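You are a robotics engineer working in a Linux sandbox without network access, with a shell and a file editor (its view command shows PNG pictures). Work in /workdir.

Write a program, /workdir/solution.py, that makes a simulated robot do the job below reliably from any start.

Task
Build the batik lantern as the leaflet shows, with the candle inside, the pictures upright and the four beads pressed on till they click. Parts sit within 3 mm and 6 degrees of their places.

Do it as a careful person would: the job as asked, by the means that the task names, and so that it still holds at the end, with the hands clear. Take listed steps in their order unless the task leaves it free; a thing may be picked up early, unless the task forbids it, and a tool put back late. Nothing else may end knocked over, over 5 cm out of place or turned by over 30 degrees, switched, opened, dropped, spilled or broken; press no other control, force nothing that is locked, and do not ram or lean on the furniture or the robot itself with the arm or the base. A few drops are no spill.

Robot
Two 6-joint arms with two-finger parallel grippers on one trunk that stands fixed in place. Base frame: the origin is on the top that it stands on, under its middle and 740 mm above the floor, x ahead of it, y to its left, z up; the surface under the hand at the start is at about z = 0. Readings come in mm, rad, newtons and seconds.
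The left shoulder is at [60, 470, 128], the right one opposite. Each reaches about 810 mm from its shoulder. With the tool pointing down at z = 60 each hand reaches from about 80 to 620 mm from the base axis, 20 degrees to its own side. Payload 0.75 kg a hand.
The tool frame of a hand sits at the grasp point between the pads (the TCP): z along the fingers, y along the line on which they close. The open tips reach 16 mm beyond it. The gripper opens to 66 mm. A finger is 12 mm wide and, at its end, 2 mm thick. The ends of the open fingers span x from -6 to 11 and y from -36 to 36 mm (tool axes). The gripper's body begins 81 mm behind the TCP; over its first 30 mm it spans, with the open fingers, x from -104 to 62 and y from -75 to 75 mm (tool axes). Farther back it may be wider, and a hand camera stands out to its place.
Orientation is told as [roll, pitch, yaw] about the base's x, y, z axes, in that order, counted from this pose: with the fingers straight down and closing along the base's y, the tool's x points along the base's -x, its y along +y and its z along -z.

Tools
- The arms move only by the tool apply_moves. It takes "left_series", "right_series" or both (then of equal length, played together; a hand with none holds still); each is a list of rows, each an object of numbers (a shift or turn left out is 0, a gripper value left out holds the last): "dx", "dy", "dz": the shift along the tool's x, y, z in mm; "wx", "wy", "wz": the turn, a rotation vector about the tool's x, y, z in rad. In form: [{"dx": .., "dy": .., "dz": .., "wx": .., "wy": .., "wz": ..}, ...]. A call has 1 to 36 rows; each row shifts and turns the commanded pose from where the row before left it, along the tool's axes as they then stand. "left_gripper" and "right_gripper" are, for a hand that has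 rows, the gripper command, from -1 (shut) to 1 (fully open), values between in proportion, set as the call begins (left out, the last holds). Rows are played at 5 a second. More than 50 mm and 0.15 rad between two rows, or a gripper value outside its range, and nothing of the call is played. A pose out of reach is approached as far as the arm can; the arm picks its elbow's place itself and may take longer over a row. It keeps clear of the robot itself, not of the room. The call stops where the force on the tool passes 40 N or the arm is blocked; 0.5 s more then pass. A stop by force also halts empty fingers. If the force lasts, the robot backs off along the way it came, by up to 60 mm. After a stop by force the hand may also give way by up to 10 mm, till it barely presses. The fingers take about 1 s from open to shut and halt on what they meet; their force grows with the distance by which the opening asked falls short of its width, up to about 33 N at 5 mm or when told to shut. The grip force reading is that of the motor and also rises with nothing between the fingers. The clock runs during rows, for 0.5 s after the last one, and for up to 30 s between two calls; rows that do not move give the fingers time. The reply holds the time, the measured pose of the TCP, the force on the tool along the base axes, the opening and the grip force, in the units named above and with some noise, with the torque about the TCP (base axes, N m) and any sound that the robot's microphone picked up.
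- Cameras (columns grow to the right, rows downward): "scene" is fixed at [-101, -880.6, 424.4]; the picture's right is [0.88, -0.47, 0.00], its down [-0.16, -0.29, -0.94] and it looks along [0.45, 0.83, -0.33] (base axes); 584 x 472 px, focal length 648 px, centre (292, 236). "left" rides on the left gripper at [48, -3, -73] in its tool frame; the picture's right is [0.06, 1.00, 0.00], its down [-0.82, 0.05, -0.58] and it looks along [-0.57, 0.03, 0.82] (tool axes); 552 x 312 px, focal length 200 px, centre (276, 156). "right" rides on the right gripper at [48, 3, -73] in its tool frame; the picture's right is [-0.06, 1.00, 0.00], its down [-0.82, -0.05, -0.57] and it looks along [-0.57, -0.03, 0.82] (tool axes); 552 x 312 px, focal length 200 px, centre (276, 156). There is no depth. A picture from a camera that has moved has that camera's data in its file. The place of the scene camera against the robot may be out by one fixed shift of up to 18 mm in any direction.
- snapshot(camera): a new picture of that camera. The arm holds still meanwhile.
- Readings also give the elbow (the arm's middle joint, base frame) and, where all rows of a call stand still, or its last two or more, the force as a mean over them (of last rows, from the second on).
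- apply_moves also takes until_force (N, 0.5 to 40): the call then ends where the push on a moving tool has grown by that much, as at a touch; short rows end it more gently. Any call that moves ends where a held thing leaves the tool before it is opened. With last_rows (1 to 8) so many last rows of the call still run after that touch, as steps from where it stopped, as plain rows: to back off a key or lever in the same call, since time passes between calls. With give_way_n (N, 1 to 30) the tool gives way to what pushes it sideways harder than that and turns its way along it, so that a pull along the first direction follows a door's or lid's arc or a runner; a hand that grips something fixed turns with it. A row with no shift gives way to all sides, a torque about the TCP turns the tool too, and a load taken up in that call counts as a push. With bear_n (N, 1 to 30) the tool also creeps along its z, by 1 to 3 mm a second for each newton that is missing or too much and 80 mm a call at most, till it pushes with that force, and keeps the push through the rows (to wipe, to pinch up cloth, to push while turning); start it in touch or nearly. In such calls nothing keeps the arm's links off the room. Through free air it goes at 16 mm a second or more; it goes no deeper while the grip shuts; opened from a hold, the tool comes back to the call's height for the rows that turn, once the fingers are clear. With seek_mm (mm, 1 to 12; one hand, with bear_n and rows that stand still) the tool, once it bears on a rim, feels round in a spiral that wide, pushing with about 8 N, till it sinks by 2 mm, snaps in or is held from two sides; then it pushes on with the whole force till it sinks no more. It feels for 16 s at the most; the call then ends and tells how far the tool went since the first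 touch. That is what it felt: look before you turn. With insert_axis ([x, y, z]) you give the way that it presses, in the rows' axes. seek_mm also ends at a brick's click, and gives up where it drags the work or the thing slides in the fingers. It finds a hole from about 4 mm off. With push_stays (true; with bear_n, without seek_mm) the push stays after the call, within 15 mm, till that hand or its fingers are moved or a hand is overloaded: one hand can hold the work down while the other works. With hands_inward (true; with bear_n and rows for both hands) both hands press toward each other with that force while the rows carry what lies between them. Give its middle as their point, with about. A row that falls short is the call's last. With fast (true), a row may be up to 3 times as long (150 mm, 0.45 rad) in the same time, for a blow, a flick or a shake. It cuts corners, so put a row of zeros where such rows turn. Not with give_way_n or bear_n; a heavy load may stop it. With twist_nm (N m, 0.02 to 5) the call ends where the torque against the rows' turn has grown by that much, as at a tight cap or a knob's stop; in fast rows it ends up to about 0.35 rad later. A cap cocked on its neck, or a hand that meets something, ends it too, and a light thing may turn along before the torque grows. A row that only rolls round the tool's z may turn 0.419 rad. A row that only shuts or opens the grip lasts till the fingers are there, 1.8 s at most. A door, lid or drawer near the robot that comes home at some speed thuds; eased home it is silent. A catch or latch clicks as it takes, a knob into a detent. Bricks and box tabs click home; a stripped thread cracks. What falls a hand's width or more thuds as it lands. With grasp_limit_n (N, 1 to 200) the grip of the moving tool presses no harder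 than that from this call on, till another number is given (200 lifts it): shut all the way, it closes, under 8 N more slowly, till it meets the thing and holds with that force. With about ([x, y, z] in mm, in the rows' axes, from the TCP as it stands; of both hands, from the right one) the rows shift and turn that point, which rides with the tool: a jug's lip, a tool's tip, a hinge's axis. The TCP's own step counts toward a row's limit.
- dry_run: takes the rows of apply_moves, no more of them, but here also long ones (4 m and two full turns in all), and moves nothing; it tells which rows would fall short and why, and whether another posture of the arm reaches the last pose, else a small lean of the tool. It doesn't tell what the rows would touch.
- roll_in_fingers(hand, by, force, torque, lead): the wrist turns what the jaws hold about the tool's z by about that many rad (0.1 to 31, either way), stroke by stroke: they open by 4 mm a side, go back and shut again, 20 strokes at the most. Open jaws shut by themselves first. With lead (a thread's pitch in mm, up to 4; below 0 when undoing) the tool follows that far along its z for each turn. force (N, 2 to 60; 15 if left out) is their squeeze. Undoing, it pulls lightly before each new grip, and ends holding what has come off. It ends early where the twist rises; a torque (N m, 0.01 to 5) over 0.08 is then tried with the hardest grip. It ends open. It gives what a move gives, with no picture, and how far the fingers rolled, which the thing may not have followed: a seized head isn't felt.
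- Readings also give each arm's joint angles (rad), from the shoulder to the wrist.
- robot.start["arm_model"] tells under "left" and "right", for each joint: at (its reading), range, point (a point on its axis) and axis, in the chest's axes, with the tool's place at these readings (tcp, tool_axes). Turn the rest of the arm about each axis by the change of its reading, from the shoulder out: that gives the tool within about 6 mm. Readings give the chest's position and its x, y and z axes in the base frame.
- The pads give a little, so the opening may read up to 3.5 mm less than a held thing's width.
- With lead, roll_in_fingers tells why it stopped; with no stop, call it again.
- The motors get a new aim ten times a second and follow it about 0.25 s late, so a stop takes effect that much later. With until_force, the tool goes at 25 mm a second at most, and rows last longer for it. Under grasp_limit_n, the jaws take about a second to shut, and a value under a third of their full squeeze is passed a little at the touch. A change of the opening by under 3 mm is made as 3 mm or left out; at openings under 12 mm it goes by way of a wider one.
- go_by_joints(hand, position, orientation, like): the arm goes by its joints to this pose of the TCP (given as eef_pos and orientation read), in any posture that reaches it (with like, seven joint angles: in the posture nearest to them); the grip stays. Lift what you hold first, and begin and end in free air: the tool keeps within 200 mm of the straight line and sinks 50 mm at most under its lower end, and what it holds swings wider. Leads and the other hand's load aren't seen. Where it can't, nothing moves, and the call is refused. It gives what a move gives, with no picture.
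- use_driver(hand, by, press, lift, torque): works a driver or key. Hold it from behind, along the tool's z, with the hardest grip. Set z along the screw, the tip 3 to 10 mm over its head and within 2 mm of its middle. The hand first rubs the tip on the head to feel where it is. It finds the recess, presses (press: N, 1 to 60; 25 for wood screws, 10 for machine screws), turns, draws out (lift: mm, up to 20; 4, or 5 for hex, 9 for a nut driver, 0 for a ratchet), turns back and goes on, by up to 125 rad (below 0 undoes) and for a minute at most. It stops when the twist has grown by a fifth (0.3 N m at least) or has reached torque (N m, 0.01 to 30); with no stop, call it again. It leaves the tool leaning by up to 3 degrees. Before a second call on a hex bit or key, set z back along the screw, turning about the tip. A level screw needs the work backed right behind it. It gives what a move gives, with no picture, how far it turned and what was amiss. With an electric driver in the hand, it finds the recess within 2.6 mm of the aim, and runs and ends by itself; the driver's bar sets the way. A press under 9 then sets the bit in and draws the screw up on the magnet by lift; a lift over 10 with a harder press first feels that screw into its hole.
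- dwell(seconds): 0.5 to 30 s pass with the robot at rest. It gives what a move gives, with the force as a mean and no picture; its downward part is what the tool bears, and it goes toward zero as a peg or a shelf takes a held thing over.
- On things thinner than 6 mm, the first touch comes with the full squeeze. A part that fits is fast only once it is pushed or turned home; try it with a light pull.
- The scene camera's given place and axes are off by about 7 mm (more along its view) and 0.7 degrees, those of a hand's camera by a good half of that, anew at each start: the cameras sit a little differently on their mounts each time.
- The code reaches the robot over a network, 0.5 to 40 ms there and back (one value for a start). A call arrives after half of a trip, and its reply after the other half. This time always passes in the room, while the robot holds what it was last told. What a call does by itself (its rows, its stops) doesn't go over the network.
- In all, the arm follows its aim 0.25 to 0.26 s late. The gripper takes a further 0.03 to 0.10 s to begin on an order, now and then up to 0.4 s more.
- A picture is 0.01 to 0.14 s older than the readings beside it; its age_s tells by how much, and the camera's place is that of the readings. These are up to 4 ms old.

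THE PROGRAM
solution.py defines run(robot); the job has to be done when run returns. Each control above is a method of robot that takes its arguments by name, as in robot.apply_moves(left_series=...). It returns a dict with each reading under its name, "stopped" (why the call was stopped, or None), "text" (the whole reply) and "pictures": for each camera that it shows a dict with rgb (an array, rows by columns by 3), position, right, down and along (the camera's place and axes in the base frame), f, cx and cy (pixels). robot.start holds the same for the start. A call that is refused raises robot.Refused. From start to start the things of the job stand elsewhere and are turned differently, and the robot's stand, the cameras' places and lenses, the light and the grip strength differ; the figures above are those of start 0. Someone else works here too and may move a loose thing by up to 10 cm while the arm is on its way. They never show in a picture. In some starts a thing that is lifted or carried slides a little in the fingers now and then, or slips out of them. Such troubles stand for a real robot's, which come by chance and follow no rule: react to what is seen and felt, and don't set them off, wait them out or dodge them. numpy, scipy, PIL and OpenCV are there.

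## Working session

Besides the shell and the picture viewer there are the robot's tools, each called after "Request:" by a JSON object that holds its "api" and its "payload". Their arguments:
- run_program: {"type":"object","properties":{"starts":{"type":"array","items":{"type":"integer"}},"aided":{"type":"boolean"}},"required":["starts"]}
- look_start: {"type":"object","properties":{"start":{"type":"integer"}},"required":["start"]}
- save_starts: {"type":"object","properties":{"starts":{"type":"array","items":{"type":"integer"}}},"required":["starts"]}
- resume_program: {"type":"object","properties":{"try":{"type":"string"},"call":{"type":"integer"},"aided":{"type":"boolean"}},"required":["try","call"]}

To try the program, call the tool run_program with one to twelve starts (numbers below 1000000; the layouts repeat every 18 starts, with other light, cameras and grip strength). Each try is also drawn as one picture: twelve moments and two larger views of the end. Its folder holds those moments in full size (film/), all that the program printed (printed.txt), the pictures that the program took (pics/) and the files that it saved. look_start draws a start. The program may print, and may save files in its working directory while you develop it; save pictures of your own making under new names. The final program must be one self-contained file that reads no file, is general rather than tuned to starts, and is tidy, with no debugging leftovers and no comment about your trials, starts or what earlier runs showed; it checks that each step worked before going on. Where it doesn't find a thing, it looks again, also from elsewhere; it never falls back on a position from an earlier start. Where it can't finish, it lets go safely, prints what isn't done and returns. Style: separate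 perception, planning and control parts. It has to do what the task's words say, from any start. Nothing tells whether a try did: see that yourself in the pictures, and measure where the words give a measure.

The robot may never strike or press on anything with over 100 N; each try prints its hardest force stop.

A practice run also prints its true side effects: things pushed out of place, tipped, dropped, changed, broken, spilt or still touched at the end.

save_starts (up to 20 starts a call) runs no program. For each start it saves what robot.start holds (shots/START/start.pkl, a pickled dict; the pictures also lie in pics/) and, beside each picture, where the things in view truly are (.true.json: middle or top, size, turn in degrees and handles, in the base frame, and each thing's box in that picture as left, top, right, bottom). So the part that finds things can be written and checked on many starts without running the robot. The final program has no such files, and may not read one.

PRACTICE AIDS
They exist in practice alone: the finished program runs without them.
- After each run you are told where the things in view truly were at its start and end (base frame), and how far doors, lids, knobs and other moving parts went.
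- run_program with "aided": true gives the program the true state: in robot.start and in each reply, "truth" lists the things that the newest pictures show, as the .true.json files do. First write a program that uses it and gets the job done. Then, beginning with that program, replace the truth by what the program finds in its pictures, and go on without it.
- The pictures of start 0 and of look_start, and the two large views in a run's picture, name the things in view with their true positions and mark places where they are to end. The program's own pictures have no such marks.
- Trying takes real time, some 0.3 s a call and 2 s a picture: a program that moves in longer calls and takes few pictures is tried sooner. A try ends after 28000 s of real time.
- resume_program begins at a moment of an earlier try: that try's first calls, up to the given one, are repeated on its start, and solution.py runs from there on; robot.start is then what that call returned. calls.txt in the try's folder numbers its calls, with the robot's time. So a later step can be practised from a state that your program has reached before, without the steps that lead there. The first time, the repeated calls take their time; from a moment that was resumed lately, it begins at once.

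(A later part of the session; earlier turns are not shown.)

Request:
{"api": "run_program", "payload": {"starts": [17], "aided": true}}

```text
start 17: the program ran to its end; ended at 92 s after 68 calls; force stops 0; side effects: none; picture: runs/008_start17/film.png
truly, at the start (base frame, mm): lantern base middle [140.0, 95.0, 9.0], turned -81.0 degrees; battery candle middle [218.0, 425.0, 25.0], turned -149.0 degrees; grooved post middle [342.0, 475.0, 72.0], turned -78.0 degrees; grooved post middle [354.0, 421.0, 72.0], turned 12.0 degrees; grooved post middle [366.0, 368.0, 72.0], turned -78.0 degrees; grooved post middle [378.0, 314.0, 72.0], turned -168.0 degrees; flower pane middle [344.0, -121.0, 58.0], turned -87.0 degrees; flower pane middle [402.0, -219.0, 58.0], turned -87.0 degrees; fish pane middle [348.0, -221.0, 58.0], turned -87.0 degrees; fish pane middle [398.0, -119.0, 58.0], turned -87.0 degrees; lantern roof middle [210.0, -104.0, 22.0], turned 155.0 degrees; corner bead middle [196.0, 307.0, 9.0], turned -26.0 degrees; corner bead middle [353.0, 41.0, 9.0], turned -154.0 degrees; corner bead middle [304.0, 158.0, 9.0], turned -132.0 degrees; corner bead middle [303.0, 4.0, 9.0], turned -160.0 degrees; pane rack middle [373.0, -170.0, 12.0], turned -87.0 degrees
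truly, at the end (base frame, mm): lantern base middle [140.0, 95.0, 9.0], turned -81.0 degrees; battery candle middle [258.0, 479.0, 25.0], turned -147.0 degrees; grooved post middle [342.0, 475.0, 72.0], turned -78.0 degrees; grooved post middle [354.0, 421.0, 72.0], turned 12.0 degrees; grooved post middle [366.0, 368.0, 72.0], turned -78.0 degrees; grooved post middle [378.0, 314.0, 72.0], turned -168.0 degrees; flower pane middle [344.0, -121.0, 58.0], turned -87.0 degrees; flower pane middle [402.0, -219.0, 58.0], turned -87.0 degrees; fish pane middle [348.0, -221.0, 58.0], turned -87.0 degrees; fish pane middle [398.0, -119.0, 58.0], turned -87.0 degrees; lantern roof middle [210.0, -104.0, 22.0], turned 155.0 degrees; corner bead middle [196.0, 307.0, 9.0], turned -26.0 degrees; corner bead middle [353.0, 41.0, 9.0], turned -154.0 degrees; corner bead middle [304.0, 158.0, 9.0], turned -132.0 degrees; corner bead middle [303.0, 4.0, 9.0], turned -160.0 degrees; post rack middle [360.0, 394.0, 8.0], turned -78.0 degrees
4.] -> [181.9, -83.5, 245.6] None False [ 1.02 -0.33  2.31  1.57  0.51 -1.78]
30 left [180.  60. 150.] -> [180.2, 60.9, 150.9] None False [ 1.29  0.25  1.5  -0.    1.39 -0.29]
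31 right [183. -82. 244.] -> [182.0, -83.1, 246.5] None False [ 1.02 -0.33  2.31  1.57  0.51 -1.78]
33 left [180.  60. 150.] -> [180.3, 60.8, 150.8] None False [ 1.29  0.25  1.5  -0.    1.39 -0.29]
34 right [183. -82. 244.] -> [182.2, -82.9, 246.8] None False [ 1.02 -0.33  2.31  1.57  0.51 -1.78]
36 right [ 150. -330.  230.] -> [146.8, -332.7, 229.1] None False [ 1.   -0.64  2.13  0.    1.66  1.  ]
37 left [130. 250. 230.] -> [130.2, 247.6, 226.6] None False [ 1.26 -0.42  1.98  0.    1.58  1.26]
38 left [186. 428.  94.] -> [177.9, 405.2, 113.1] None True [ 1.52 -1.18  2.91 -0.68  1.41  1.63]
40 left [193. 445.  94.] -> [186.1, 423.3, 110.6] None False [-0.97 -1.08  2.89  0.68  1.38 -1.72]
42 left [215. 435. 101.] -> [206.9, 411.4, 116.8] None False [-0.22 -0.76  2.67  0.38  1.13 -1.37]
44 left [130. 250. 230.] -> [134.6, 229.4, 250.4] None False [ 1.26 -0.42  1.98  0.    1.58  1.26]
45 left [299. 172.  70.] -> [289.7, 149.1, 84.5] None False [ 0.85 -0.05  2.31  0.25  0.32 -0.36]
47 left [304. 161.  72.] -> [295.4, 142.2, 82.3] None False [ 0.97  0.05  2.1  -0.22  0.65  0.52]
49 left [130. 350. 230.] -> [133.3, 327.5, 249.7] None False [ 1.04 -0.74  2.18  0.    1.7   1.04]
50 right [ 100. -300.  250.] -> [97.9, -304.5, 249.9] None False [ 1.34 -0.61  2.04  0.    1.71  0.34]
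51 right [ 198. -158.   99.] -> [197.2, -156.7, 105.4] None False [ 1.05 -0.28  2.54  0.93  0.21 -1.09]
53 right [ 192. -138.  108.] -> [192.6, -141.0, 110.4] None False [ 1.27 -0.21  2.33 -0.32  0.49  0.51]
55 right [ 203. -114.  116.] -> [200.5, -115.6, 117.7] None False [ 1.26  0.01  1.97 -0.18  0.94  0.65]
57 right [ 150. -300.  250.] -> [150.1, -299.1, 243.8] None False [ 1.08 -0.55  2.    0.    1.69  1.08]
58 right [ 289. -199.  144.] -> [290.1, -197.2, 149.4] None False [ 1.22 -0.24  2.37 -1.12  0.74  1.69]
60 right [ 309. -218.  152.] -> [308.2, -216.3, 148.5] None False [ 0.91 -0.35  2.39 -0.56  0.42  0.75]
62 right [ 332. -196.  171.] -> [328.9, -195.6, 173.8] None False [ 0.88 -0.15  2.01 -0.22  0.86  0.48]
64 right [ 150. -300.  250.] -> [151.8, -299.4, 245.8] None False [ 1.08 -0.55  2.    0.    1.69  1.08]
65 left [273. 406. 144.] -> [270.3, 382.0, 156.0] None False [ 0.77 -1.    2.85 -0.95  0.68  1.25]
67 left [298. 391. 167.] -> [293.3, 368.1, 174.2] None False [ 0.67 -0.69  2.51 -0.59  0.9   1.05]
```

```bash
cd /workdir; ls; ls dev src runs; cat src/a_geometry.py src/b_shapes.py
```

```text
dev
pics
runs
shots
solution.py
src
start0
v
dev:
__pycache__
calib.py
d007.pkl
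layouts.py
load.py
sheet.py
t1.py
t2.py
t3.py
t4.py
t5.py
t6.py
xlib.py

runs:
002_start1
003_start2
004_start2
005_start9
006_start1
007_start17
008_start17

src:
a_geometry.py
b_shapes.py
d_fit.py
import itertools

import cv2
import numpy as np
from scipy.optimize import least_squares
from scipy.spatial import ConvexHull
from scipy.spatial.transform import Rotation

# ======================================================================================
# Geometry: poses are 4 x 4 matrices, lengths are in mm and angles in rad.
# ======================================================================================

DEG = np.pi / 180
UP = np.array([0.0, 0.0, 1.0])
TOOL_DOWN = np.diag([-1.0, 1.0, -1.0, 1.0])


def shift(x=0.0, y=0.0, z=0.0):
    pose = np.eye(4)
    pose[:3, 3] = x, y, z
    return pose


def turn(x=0.0, y=0.0, z=0.0):
    """The pose that turns by the rotation vector (x, y, z)."""
    pose = np.eye(4)
    pose[:3, :3] = cv2.Rodrigues(np.array([x, y, z], float))[0]
    return pose


def from_vector(v):
    return shift(*v[:3]) @ turn(*v[3:])


def to_vector(pose):
    return np.r_[pose[:3, 3], Rotation.from_matrix(pose[:3, :3]).as_rotvec()]


def inverse(pose):
    result = np.eye(4)
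    result[:3, :3] = pose[:3, :3].T
    result[:3, 3] = -pose[:3, :3].T @ pose[:3, 3]
    return result


def apply(pose, points):
    return np.asarray(points, float) @ pose[:3, :3].T + pose[:3, 3]


def from_axes(axes, origin):
    pose = shift(*origin)
    pose[:3, :3] = Rotation.from_matrix(np.array(axes, float).T).as_matrix()
    return pose


def flat(x, y, yaw=0.0, z=0.0):
    return shift(x, y, z) @ turn(z=yaw)


def yaw_of(pose):
    return np.arctan2(pose[1, 0] - pose[0, 1], pose[0, 0] + pose[1, 1])


def tilt_of(pose):
    return np.arccos(np.clip(pose[2, 2], -1, 1))


def wrap(angle, period=2 * np.pi):
    return (angle + period / 2) % period - period / 2


def unit(v):
    v = np.asarray(v, float)
    return v / np.maximum(np.linalg.norm(v, axis=-1, keepdims=True), 1e-12)


def heading(angle):
    return np.array([np.cos(angle), np.sin(angle), 0.0])


def gap(a, b):
    """Distance and angle between two poses."""
    v = to_vector(inverse(a) @ b)
    return np.linalg.norm(v[:3]), np.linalg.norm(v[3:])


def blend(a, b, share):
    return a @ from_vector(share * to_vector(inverse(a) @ b))

# ======================================================================================
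# Perception, part 1: what the parts look like
# ======================================================================================

ANY, TABLE, ORANGE, BURNT, WOOD, END_GRAIN, PLY, RED, YELLOW, CREAM, PINK, BLUE, BLACK = range(13)


def rectangle(length, width, radius=0.0, centre=(0.0, 0.0)):
    """Counter-clockwise outline, its corners rounded by radius."""
    points = []
    for k, (i, j) in enumerate([(1, 1), (-1, 1), (-1, -1), (1, -1)]):
        for angle in (k + np.linspace(0, 1, 5 if radius else 1)) * np.pi / 2:
            points.append([i * (length / 2 - radius) + radius * np.cos(angle),
                           j * (width / 2 - radius) + radius * np.sin(angle)])
    return np.array(points) + centre


def circle(radius, centre=(0.0, 0.0), count=24):
    angles = np.arange(count) * 2 * np.pi / count
    return radius * np.c_[np.cos(angles), np.sin(angles)] + centre


def ring(outline, z):
    return np.c_[outline, np.full(len(outline), float(z))]


class Shape:
    """Edges with the face to their left and right, and convex blocks that hide things."""

    def __init__(self):
        self.rows = []
        self.blocks = []
        self.corners = []
        self.patches = []
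        self._table = None

    def edge(self, a, b, left, right, left_stuff, right_stuff):
        sharp = left @ right < np.cos(40 * DEG) or left_stuff != right_stuff
        self.rows.append(np.r_[a, b, left, right, left_stuff, right_stuff, sharp])

    def loft(self, rings, side, top=None, bottom=None):
        """Walls through rings that rise; a cap given as None leaves out that rim."""
        rings = np.array(rings)
        after = np.roll(rings, -1, axis=1)
        normals = unit(np.cross(after[1:] - rings[:-1], rings[1:] - after[:-1]))
        sides = np.broadcast_to(side, rings.shape[1])
        for k, stuff in enumerate(sides):
            for i, band in enumerate(normals):
                if np.cross(band[k - 1], band[k]) @ (rings[i + 1, k] - rings[i, k]) > 0:
                    self.edge(rings[i, k], rings[i + 1, k], band[k - 1], band[k], sides[k - 1], stuff)
                if i:
                    self.edge(rings[i, k], after[i, k], band[k], normals[i - 1, k], stuff, stuff)
            if top is not None:
                self.edge(rings[-1, k], after[-1, k], UP, normals[-1, k], top, stuff)
            if bottom is not None:
                self.edge(rings[0, k], after[0, k], normals[0, k], -UP, stuff, bottom)

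    def hole(self, outline, z, top):
        points = ring(outline[::-1], z)
        for a, b in zip(points, np.roll(points, -1, axis=0)):
            self.edge(a, b, UP, unit(np.cross(b - a, UP)), top, ANY)

    def block(self, *rings):
        points = np.vstack(rings)
        self.blocks.append(np.unique(ConvexHull(points).equations.round(5), axis=0))
        self.corners.append(points)

    def patch(self, points, normal, stuff):
        """Points on a face, for the search by colour."""
        self.patches += [np.r_[point, normal, stuff] for point in points]

    @property
    def edges(self):
        if self._table is None:
            self._table = np.array(self.rows).reshape(-1, 15)
        return self._table
```

```bash
cd /workdir; cat src/d_fit.py; cat dev/xlib.py dev/load.py dev/sheet.py dev/calib.py dev/t1.py
```

```text
# ======================================================================================
# Perception, part 2: pictures, and the fit of shapes to them
# ======================================================================================

# Mean and spread of log(R/G), log(B/G) and log(G), each taken against the green of the table.
COLOURS = {
    TABLE: ((0.0, 0.0, -0.1), (0.04, 0.04, 0.35)),
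    ORANGE: ((0.58, -0.15, -0.45), (0.07, 0.14, 0.3)),
    BURNT: ((0.36, -0.04, -1.4), (0.12, 0.14, 0.45)),
    WOOD: ((0.27, -0.12, -0.5), (0.055, 0.09, 0.35)),
    END_GRAIN: ((0.26, 0.02, -0.05), (0.045, 0.07, 0.28)),
    PLY: ((0.24, 0.08, 0.0), (0.045, 0.06, 0.3)),
    RED: ((1.15, 0.26, -1.1), (0.2, 0.09, 0.5)),
    YELLOW: ((0.38, -0.85, -0.2), (0.08, 0.25, 0.5)),
    CREAM: ((0.17, 0.08, 0.0), (0.045, 0.08, 0.45)),
    PINK: ((1.05, 0.62, -1.2), (0.15, 0.12, 0.4)),
    BLUE: ((-0.33, 0.82, -1.0), (0.15, 0.15, 0.4)),
    BLACK: ((0.1, 0.1, -1.7), (0.11, 0.16, 0.45)),
}
COLOUR_MEAN = np.array([(0, 0, 0)] + [COLOURS[k][0] for k in sorted(COLOURS)], np.float32)
COLOUR_SPREAD = np.array([(1e3, 1e3, 1e3)] + [COLOURS[k][1] for k in sorted(COLOURS)], np.float32)
TABLE_GREEN = (143.0, 160.0, 121.0)
SAMPLE_STEP = 2.5
EDGE_NOISE = 0.5
GAMMA = 2.2
SIG = 1.2


class Body:
    """A rigid thing; its pose is local to the parent that carries it, if it has one."""

    def __init__(self, name, shape=None, local=None, parent=None):
        self.name, self.shape, self.parent = name, shape, parent
        self.local = np.eye(4) if local is None else local

    @property
    def pose(self):
        return self.local if self.parent is None else self.parent.pose @ self.local

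    @pose.setter
    def pose(self, pose):
        self.local = pose if self.parent is None else inverse(self.parent.pose) @ pose

    @property
    def place(self):
        return self.pose[:3, 3]

    def attach(self, parent):
        pose = self.pose
        self.parent = parent
        self.pose = pose

    def chain(self):
        return [self] + (self.parent.chain() if self.parent else [])


def table_colour(rgb):
    """The colour of the table, as the commonest greenish one, or None if none shows."""
    pixels = rgb[::2, ::2].reshape(-1, 3) + 2.0
    red, blue = np.log(pixels[:, 0] / pixels[:, 1]), np.log(pixels[:, 2] / pixels[:, 1])
    green = (red < -0.02) & (red > -0.3) & (blue < -0.15) & (blue > -0.45) & (pixels[:, 1] > 70)
    return np.median(pixels[green], axis=0) if green.sum() > 300 else None


class View:
    """One picture, with the body that stands for its camera."""

    def __init__(self, picture, camera):
        self.camera = camera
        self.focal = picture["f"]
        self.centre = np.array([picture["cx"], picture["cy"]]) - 0.5
        self.size = np.array(picture["rgb"].shape[1::-1])
        green = table_colour(picture["rgb"])
        green = TABLE_GREEN if green is None else green
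        self.image = ((picture["rgb"] + 2.0) / green).astype(np.float32)
        self.colour = self.features(cv2.GaussianBlur(self.image, (0, 0), 0.6))

    @staticmethod
    def features(image):
        log = np.log(np.maximum(image, 0.01))
        return np.stack([log[..., 0] - log[..., 1], log[..., 2] - log[..., 1], log[..., 1]], axis=-1)

    def likeness(self, stuff):
        """For each pixel, from 0 to 1, how well it matches a material."""
        distance = (((self.colour - COLOUR_MEAN[stuff]) / COLOUR_SPREAD[stuff]) ** 2).sum(-1)
        return 1 / (1 + (distance / 8) ** 3)

    def pixels(self, in_camera):
        return self.focal * in_camera[..., :2] / np.maximum(in_camera[..., 2:], 1.0) + self.centre

    def project(self, points):
        return self.pixels(apply(inverse(self.camera.pose), points))

    def inside(self, pixels, margin=0.0):
        return np.all((pixels >= margin) & (pixels <= self.size - 1 - margin), axis=-1)

    def on_level(self, pixels, height):
        """Where the rays through pixels meet a level plane."""
        pixels = np.asarray(pixels, float)
        rays = np.concatenate([(pixels - self.centre) / self.focal, np.ones(pixels.shape[:-1] + (1,))], -1)
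        rays = rays @ self.camera.pose[:3, :3].T
        eye = self.camera.place
        return eye + rays * (height - eye[2]) / np.minimum(rays[..., 2:], -1e-3)


def hidden(points, eye, bodies, owner=None, margin=0.008):
    """Which points have a block between them and the eye; others' blocks grow by an angle."""
    result = np.zeros(len(points), bool)
    for body in bodies:
        to_body = inverse(body.pose)
        start = apply(to_body, eye)
        rays = apply(to_body, points) - start
        ways = unit(rays)
        for planes, corners in zip(body.shape.blocks, body.shape.corners):
            middle = (corners.min(0) + corners.max(0)) / 2 - start
            radius = np.linalg.norm(np.ptp(corners, axis=0)) / 2 + 5
            near = np.flatnonzero(~result & (middle @ middle - (ways @ middle) ** 2 < radius ** 2))
            if not len(near):
                continue
            grow = -0.3 if body is owner else margin * np.linalg.norm(middle)
            height = planes[:, :3] @ start + planes[:, 3] - grow
            slope = rays[near] @ planes[:, :3].T
            crossing = -height / np.where(np.abs(slope) < 1e-9, 1e-9, slope)
            enter = np.where(slope < 0, crossing, 0).max(1)
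            leave = np.where(slope >= 0, crossing, 1).min(1)
            result[near] = enter < np.minimum(leave, 1)
    return result


def edge_samples(view, body, obstacles):
    """Visible points on a body's edges: local place, pixel, normal, and material on each side."""
    edges = body.shape.edges
    to_camera = inverse(view.camera.pose) @ body.pose
    eye = inverse(to_camera)[:3, 3]
    sight = unit(eye - (edges[:, 0:3] + edges[:, 3:6]) / 2)
    facing = np.c_[(sight * edges[:, 6:9]).sum(1), (sight * edges[:, 9:12]).sum(1)]
    front = facing > 0
    shown = np.where(edges[:, 14] > 0, front.any(1), front[:, 0] != front[:, 1])
    a, b = apply(to_camera, edges[:, 0:3]), apply(to_camera, edges[:, 3:6])
    shown &= (a[:, 2] > 10) & (b[:, 2] > 10)
    edges, a, b = edges[shown], a[shown], b[shown]
    stuff = np.where(facing[shown] > 0.06, edges[:, 12:14], ANY).astype(int)
    line = view.pixels(b) - view.pixels(a)
    length = np.minimum(np.linalg.norm(line, axis=1), 800)
    counts = np.diff(np.round(np.cumsum(np.r_[0, length]) / SAMPLE_STEP)).astype(int)
    index = np.repeat(np.arange(len(edges)), counts)
    share = (np.arange(len(index)) - np.repeat(np.cumsum(counts) - counts, counts) + 0.5) / counts[index]
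    share = share * a[index, 2] / (share * a[index, 2] + (1 - share) * b[index, 2])
    points = edges[index, 0:3] + share[:, None] * (edges[index, 3:6] - edges[index, 0:3])
    pixels = view.pixels(apply(to_camera, points))
    keep = view.inside(pixels, 3)
    keep[keep] = ~hidden(apply(body.pose, points[keep]), view.camera.place, obstacles, body)
    normals = unit(line[index][:, ::-1] * (-1, 1))
    return points[keep], pixels[keep], normals[keep], stuff[index][keep]


def find_edges(view, pixels, normals, stuff, reach):
    """Offset along each normal to the step in colour that fits best, and trust in it."""
    side = 4
    steps = np.arange(-int(2 * reach) - side, int(2 * reach) + side + 1) / 2
    along = normals[:, ::-1] * (1, -1)
    grid = (pixels[:, None] + steps[:, None] * normals[:, None]).astype(np.float32)
    profile = sum(cv2.remap(view.image, grid + np.float32(k * along[:, None]), None, cv2.INTER_CUBIC,
                            borderMode=cv2.BORDER_REPLICATE) for k in (-1.0, 0.0, 1.0)) / 3
    colour = view.features(profile)
    change = profile[:, 2:] - profile[:, :-2]
    change = (change[:, 2:] + 2 * change[:, 1:-1] + change[:, :-2]) / 4
    grey = change.mean(-1)
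    strength = np.sqrt(grey ** 2 + 3 * ((change - grey[..., None]) ** 2).sum(-1))
    before, middle, after = strength[:, 1:-3], strength[:, 2:-2], strength[:, 3:-1]
    misfit = 0
    for k, beside in enumerate((colour[:, :-2 * side], colour[:, 2 * side:])):
        mean, spread = COLOUR_MEAN[stuff[:, k], None], COLOUR_SPREAD[stuff[:, k], None]
        misfit = misfit + (((beside - mean) / spread) ** 2).sum(-1)
    trust = (middle >= before) * (middle > after) * np.clip(middle / 0.05 - 0.4, 0, 1) / (1 + (misfit / 14) ** 3)
    offsets = steps[side:-side]
    best = np.argmax(trust * np.sqrt(np.minimum(middle, 0.25)) * np.exp(-(offsets / reach) ** 2), axis=1)
    rows = np.arange(len(best))
    light = np.maximum(profile, 0) ** GAMMA
    window = light[rows[:, None], best[:, None] + np.arange(2 * side + 1)]
    step = window[:, -2:].mean(1) - window[:, :2].mean(1)
    step = step.mean(-1, keepdims=True) + 3 * (step - step.mean(-1, keepdims=True))
    slope = np.maximum((np.diff(window, axis=1) * step[:, None]).sum(-1), 0) + 1e-9
    places = np.arange(2 * side) / 2 - (side - 0.5) / 2
    middle = np.zeros(len(best))
    for _ in range(4):
        weights = slope * np.exp(-0.5 * ((places - middle[:, None]) / SIG) ** 2)
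        middle = (weights * places).sum(1) / weights.sum(1)
    return offsets[best] + middle, trust[rows, best]


class Match:
    """Points on a body's edges and the lines in one view on which they were found."""

    def __init__(self, view, body, obstacles, reach):
        self.view, self.body = view, body
        self.points, pixels, self.normals, stuff = edge_samples(view, body, obstacles)
        offsets, self.trust = np.zeros((2, 0))
        if len(pixels):
            offsets, self.trust = find_edges(view, pixels, self.normals, stuff, reach)
        self.found = (pixels * self.normals).sum(1) + offsets

    def errors(self):
        return self.found - (self.view.project(apply(self.body.pose, self.points)) * self.normals).sum(1)

    def slopes(self, moving):
        """How the projected points shift along their normals as each moving body shifts and turns."""
        world = apply(self.body.pose, self.points)
        camera = self.view.camera.pose
        seen = apply(inverse(camera), world)
        pull = np.c_[self.normals, -(self.normals * seen[:, :2]).sum(1) / seen[:, 2]]
        pull = pull * self.view.focal / seen[:, 2:] @ camera[:3, :3].T
        result = np.zeros((len(world), 6 * len(moving)))
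        for k, body in enumerate(moving):
            sign = (body in self.body.chain()) - (body in self.view.camera.chain())
            if sign:
                local = pull @ body.pose[:3, :3]
                result[:, 6 * k:6 * k + 6] = sign * np.c_[local, np.cross(apply(inverse(body.pose), world), local)]
        return result

    def support(self):
        return float((self.trust * (np.abs(self.errors()) < 0.9)).sum())


def spread(side, height=None, tilt=0.0, yaw=0.0):
    """How far a pose may be off, in mm and degrees, along its own axes."""
    return np.array([side, side, side if height is None else height, tilt * DEG, tilt * DEG, yaw * DEG])


class Fit:
    """Moves the free bodies, each within its spread, till the bodies' edges lie on those in the views."""

    def __init__(self, views, bodies, free, obstacles, reaches=(6, 4, 2.5, 2), priors=None):
        self.moving = list(free)
        self.priors = [(priors or {}).get(body, body.local) for body in self.moving]
        self.stiffness = np.concatenate([np.maximum(free[b], 1e-6) for b in self.moving]) ** -2.0
        for reach in reaches:
            self.matches = [Match(view, body, obstacles, reach) for view in views for body in bodies]
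            for width in (reach / 2, reach / 3, reach / 4):
                self.step(max(width, 0.5))

    def step(self, width):
        drift = np.concatenate([to_vector(inverse(p) @ b.local) for p, b in zip(self.priors, self.moving)])
        self.information = np.diag(self.stiffness)
        pull = -self.stiffness * drift
        for match in self.matches:
            errors, slopes = match.errors(), match.slopes(self.moving)
            weights = match.trust / (1 + (errors / width) ** 2) / max(width, EDGE_NOISE) ** 2
            self.information = self.information + slopes.T @ (weights[:, None] * slopes)
            pull = pull + slopes.T @ (weights * errors)
        for body, change in zip(self.moving, np.linalg.solve(self.information, pull).reshape(-1, 6)):
            body.local = body.local @ from_vector(change)

    def count(self, body, view=None):
        return sum(len(m.points) for m in self.matches if m.body is body and view in (None, m.view))

    def support(self, body, view=None):
        return sum(m.support() for m in self.matches if m.body is body and view in (None, m.view))

    def quality(self, body, view=None):
        """The share of a body's visible edges that was found where it should be."""
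        return self.support(body, view) / (self.count(body, view) + 5)
import numpy as np, pickle, time, os
from scipy.spatial.transform import Rotation as Rot
R0=np.diag([-1.,1,-1])
def ori2R(o): return Rot.from_euler('xyz',o).as_matrix()@R0
def R2ori(R): return Rot.from_matrix(R@R0.T).as_euler('xyz')
def Rz(a): return Rot.from_euler('z',a).as_matrix()
class Log:
    def __init__(s,robot):
        s.r=robot; s.items=[('start',{},robot.start)]; s.last=robot.start
    def call(s,name,**k):
        t=time.time()
        r=getattr(s.r,name)(**k)
        s.items.append((name,k,r))
        if 'left_eef_pos' in r: s.last=r
        s.dt=time.time()-t
        return r
    def pose(s,h): return np.array(s.last[h+'_eef_pos']),ori2R(s.last[h+'_orientation'])
    def save(s,n='log.pkl'): pickle.dump(s.items,open(n,'wb'))
def rows_between(p0,R0_,p1,R1,step=40,astep=0.12,n=None):
    rv=Rot.from_matrix(R0_.T@R1).as_rotvec()
    n=n or int(max(1,np.ceil(np.linalg.norm(p1-p0)/step),np.ceil(np.linalg.norm(rv)/astep)))
    out=[];R=R0_
    for i in range(n):
        d=R.T@(p1-p0)/n; w=rv/n
        out.append(dict(dx=d[0],dy=d[1],dz=d[2],wx=w[0],wy=w[1],wz=w[2]))
        R=R@Rot.from_rotvec(w).as_matrix()
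    return [{k:float(v) for k,v in r.items()} for r in out]

class Kin:
    IDX=[0,1,3,4,5,6]
    def __init__(s,start,h):
        m=start['arm_model'][h]; I=s.IDX
        c=np.array(start['chest position']);A=np.array(start['chest axes']).T
        s.at=np.array(m['at'])[I];s.rng=np.array(m['range'])[I]
        s.pt=np.array(m['point'])[I]@A.T+c;s.ax=np.array(m['axis'])[I]@A.T
        s.ax/=np.linalg.norm(s.ax,axis=1)[:,None]
        s.p0=A@np.array(m['tcp'])+c;s.R0=Rot.from_matrix(A@np.array(m['tool_axes']).T).as_matrix()
    def fk(s,q,jac=False):
        R=np.eye(3);t=np.zeros(3);ax=[];pt=[]
        for a,p,d in zip(s.ax,s.pt,np.asarray(q)-s.at):
            ax.append(R@a);pt.append(R@p+t)
            Rj=Rot.from_rotvec(a*d).as_matrix()
            t=t+R@(p-Rj@p);R=R@Rj
        P=R@s.p0+t;RR=R@s.R0
        if not jac:return P,RR
        ax=np.array(ax);pt=np.array(pt)
        return P,RR,np.vstack([np.cross(ax,P-pt).T,ax.T])
    def ik(s,p,R,q):
        q=np.array(q,float)
        for i in range(60):
            P,RR,J=s.fk(q,True)
            e=np.r_[p-P,200*Rot.from_matrix(R@RR.T).as_rotvec()];J[3:]*=200
            if np.linalg.norm(e)<1e-3:return q,True
            d=np.linalg.solve(J.T@J+1*np.eye(6),J.T@e)
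            q=q+d*min(1,0.3/np.abs(d).max())
            q[2]=max(q[2],0.04)
        return q,False
CAMP={'left':np.array([48,-3,-73.]),'right':np.array([48,3,-73.])}
def look_pose(h,cam,target,up):
    """tool pose that puts camera at cam, looking at target; 'up' = direction of picture-up"""
    a=np.array(target,float)-cam;a/=np.linalg.norm(a)
    d=-(np.array(up,float)-a*np.dot(up,a));d/=np.linalg.norm(d);r=np.cross(d,a)
    sg=1 if h=='left' else -1
    C=Rot.from_matrix(np.array([[.06*sg,1,0],[-.82,.05*sg,-.575],[-.57,.03*sg,.82]]).T).as_matrix()
    R=np.array([r,d,a]).T@C.T
    return np.array(cam)-R@CAMP[h],R

class X:
    def __init__(s,robot):
        s.L=Log(robot);s.cmd={h:s.L.pose(h) for h in('left','right')};s.K={h:Kin(robot.start,h) for h in s.cmd}
    def q(s,h): return np.array(s.L.last[h+'_joint angles'])[Kin.IDX]
    def go(s,h,p,R,snap=False,quiet=False,pad=1,step=40,**k):
        p=np.array(p,float)
        if np.size(R)==3:R=ori2R(R)
        q,ok=s.K[h].ik(p,R,s.q(h))
        if not ok or q[2]<0.25 or (q<s.K[h].rng[:,0]).any() or (q>s.K[h].rng[:,1]).any(): print('unreachable',h,p,q);return
        rows=rows_between(*s.cmd[h],p,R,step=step)
        r=s.L.call('apply_moves',**{h+'_series':rows+[{}]*pad},**k)
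        s.cmd[h]=(p,R)
        if not quiet:print(len(s.L.items)-1,h,p.round(),'->',r[h+'_eef_pos'],r['stopped'],'reach' in r['text'],q.round(2))
        if snap:s.L.call('snapshot',camera=h)
        return r
    def over(s,h,target,dist,yaw,pitch=0,side=0,snap=True):
        """tool at yaw/pitch so that target lies on the tool axis dist beyond the TCP"""
        R=Rz(yaw)@ori2R([0,pitch,0])
        return s.go(h,np.array(target)-R[:,2]*dist+R[:,0]*side,R,snap)
"""loads src/*.py into one namespace"""
import glob,sys,os,pickle
_g=globals()
for _f in sorted(glob.glob('/workdir/src/*.py')):
    exec(compile(open(_f).read(),_f,'exec'),_g)
np.set_printoptions(precision=2,suppress=True,linewidth=200)
def cam_pose(p): return from_axes([p['right'],p['down'],p['along']],p['position'])
def read_pose(r,h):
    T=shift(*r[h+'_eef_pos']);T[:3,:3]=Rotation.from_euler('xyz',r[h+'_orientation']).as_matrix();return T@TOOL_DOWN
def draw(view,matches,scale=3,crop=None,rgb=None):
    im=(np.clip(view.image*np.array(TABLE_GREEN),0,255)).astype(np.uint8)[...,::-1]
    im=cv2.resize(im,None,fx=scale,fy=scale,interpolation=cv2.INTER_CUBIC)
    for m in matches:
        if m.view is not view or not len(m.points):continue
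        px=view.project(apply(m.body.pose,m.points));e=m.errors()
        for p,ee,t in zip(px,e,m.trust):
            c=(0,255,0) if t>0.4 and abs(ee)<0.9 else (0,0,255) if t>0.4 else (255,0,255)
            cv2.circle(im,tuple(np.round(((p+0.5)*scale-0.5)*16).astype(int)),14,c,-1,cv2.LINE_AA,4)
    if crop: im=im[crop[1]*scale:crop[3]*scale,crop[0]*scale:crop[2]*scale]
    return im
import cv2,numpy as np,sys
def sheet(files,cols,out,scale=1.0,label=True):
    ims=[]
    for f in files:
        im=cv2.imread(f) if isinstance(f,str) else f
        if scale!=1: im=cv2.resize(im,None,fx=scale,fy=scale,interpolation=cv2.INTER_CUBIC if scale>1 else cv2.INTER_AREA)
        if label and isinstance(f,str):
            im=im.copy();t='/'.join(f.split('/')[-3::2]) if 'shots' in f else f.split('/')[-1]
            cv2.putText(im,t,(3,im.shape[0]-5),0,0.45,(0,255,255),1)
        ims.append(im)
    h=max(i.shape[0] for i in ims);w=max(i.shape[1] for i in ims)
    ims=[cv2.copyMakeBorder(i,0,h-i.shape[0],0,w-i.shape[1],0) for i in ims]
    while len(ims)%cols: ims.append(np.zeros_like(ims[0]))
    cv2.imwrite(out,np.vstack([np.hstack(ims[i:i+cols]) for i in range(0,len(ims),cols)]))
if __name__=='__main__':
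    sheet(sys.argv[4:],int(sys.argv[2]),sys.argv[1],float(sys.argv[3]))
from load import *
def locate(shape,pts):
    E=shape.edges;a=E[:,0:3];d=E[:,3:6]-a
    t=np.clip(((pts[:,None]-a)*d).sum(-1)/(d*d).sum(-1),0,1)
    dist=np.linalg.norm(a+t[...,None]*d-pts[:,None],axis=-1);i=dist.argmin(1)
    return i,t[np.arange(len(i)),i]
def at(shape,i,t):
    E=shape.edges;return E[i,0:3]+t[:,None]*(E[i,3:6]-E[i,0:3])
def calib(params,builders,sets,iters=5,lens=False,reach=2.5,fixed=(),verbose=True):
    """builders: name->fn(params)->Shape ; sets: list of (views,bodies,free,obstacles)"""
    names=[n for n in params if n not in fixed]
    pri=[{b:b.local.copy() for b in s[2]} for s in sets]
    for it in range(iters):
        shapes={n:f(params) for n,f in builders.items()}
        pert=[{n:f({**params,k:params[k]+0.01}) for n,f in builders.items()} for k in names]
        N=len(names)+2*lens;H=np.eye(N)*1.0;g=np.zeros(N);fits=[];ee=[];tt=[]
        for (views,bodies,free,obst),pr in zip(sets,pri):
            for b in list(bodies)+list(obst):
                if b.name in shapes:b.shape=shapes[b.name]
            f=Fit(views,bodies,free,obst,(reach,reach),pr);fits.append(f)
            A=[];B=[];e=[];w=[]
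            for m in f.matches:
                if not len(m.points):continue
                er=m.errors();J=np.zeros((len(er),N));px=m.view.project(apply(m.body.pose,m.points))
                if m.body.name in shapes:
                    i,t=locate(m.body.shape,m.points)
                    for k in range(len(names)):
                        J[:,k]=((m.view.project(apply(m.body.pose,at(pert[k][m.body.name],i,t)))-px)*m.normals).sum(1)/0.01
                if lens:
                    c=(px-m.view.centre);J[:,-2]=(c*m.normals).sum(1)/100;J[:,-1]=(c*m.normals).sum(1)*(c**2).sum(1)/m.view.focal**2/100
                A.append(J);B.append(m.slopes(f.moving));e.append(er);w.append(m.trust/(1+(er/0.7)**2)/0.25);ee.append(er);tt.append(m.trust)
            A=np.vstack(A);B=np.vstack(B);e=np.concatenate(e);w=np.concatenate(w)
            BB=B.T@(w[:,None]*B)+np.diag(f.stiffness);AB=A.T@(w[:,None]*B)
            drift=np.concatenate([to_vector(inverse(p)@b.local) for p,b in zip(f.priors,f.moving)])
            H+=A.T@(w[:,None]*A)-AB@np.linalg.solve(BB,AB.T);g+=A.T@(w*e)-AB@np.linalg.solve(BB,B.T@(w*e)-f.stiffness*drift)
        d=np.linalg.solve(H,g);sd=np.sqrt(np.diag(np.linalg.inv(H)))
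        for k,n in enumerate(names):params[n]+=d[k]
        ee=np.concatenate(ee);tt=np.concatenate(tt)
        if verbose and it in(0,iters-1):print('rms %.3f'%np.sqrt(np.average(np.minimum(ee**2,1),weights=tt)),' '.join(f'{n}={params[n]:.2f}({s:.2f})' for n,s in zip(names,sd)),('lens%',d[-2:],sd[-2:]) if lens else '')
    return fits
from load import *
def base_shape(S=124,r=8,sp=42,so=20.5,pr=19.5,H=18):
    s=Shape();o=rectangle(S,S,r)
    s.loft([ring(o,0),ring(o,H)],BURNT,ORANGE,BURNT)
    for i,j in itertools.product((1,-1),repeat=2): s.hole(rectangle(so,so,0,(i*sp,j*sp)),H,ORANGE)
    s.hole(circle(pr,count=32),H,ORANGE)
    s.block(ring(rectangle(S,S,r),0),ring(rectangle(S,S,r),H))
    return s
def coarse(view,cam,base):
    # move the camera so the orange blob matches
    L=view.likeness(ORANGE);L=cv2.GaussianBlur(L,(0,0),1.5)
    g=np.array([(x,y,18) for x in np.arange(-70,71,7) for y in np.arange(-70,71,7)],float)
    ins=(abs(g[:,:2]).max(1)<62)&(np.hypot(g[:,0],g[:,1])>20)&(abs(abs(g[:,:2])-42).max(1)>10.5)
    best=(-1e9,)
    P0=base.pose
    for dx,dy,a in itertools.product(range(-30,31,4),range(-30,31,4),(-6,-3,0,3,6)):
        T=P0@flat(dx,dy,a*DEG);px=view.project(apply(T,g));ok=view.inside(px);p=px[ok].round().astype(int)
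        sc=((L[p[:,1],p[:,0]]-0.3)*np.where(ins[ok],1,-1)).sum()
        if sc>best[0]:best=(sc,T)
    cam.local=P0@inverse(best[1])@cam.local
if __name__=='__main__':
    L=pickle.load(open('../runs/005_start9/log.pkl','rb'))
    out=[];data=[]
    for i,(n,k,r) in enumerate(L):
        if n=='snapshot' and i in(33,35,37,39,41,43):
            p=r['pictures']['right'];cam=Body('cam',None,cam_pose(p));v=View(p,cam)
            base=Body('base',base_shape(),flat(215,-64,26*DEG))
            coarse(v,cam,base)
            f=Fit([v],[base],{cam:spread(20,20,5,5)},[base],(10,8,6,4,2.5,2))
            e=f.matches[0].errors();t=f.matches[0].trust
            d=to_vector(inverse(cam_pose(p))@cam.pose)
            print(i,f.quality(base),f.count(base),np.sqrt(np.average(np.minimum(e**2,1),weights=t)),d[:3],d[3:]/DEG)
            out.append(draw(v,f.matches,2,(100,0,552,200)));data.append(f.matches[0])
    from sheet import sheet
    sheet(out,2,'../v/a.png')
```

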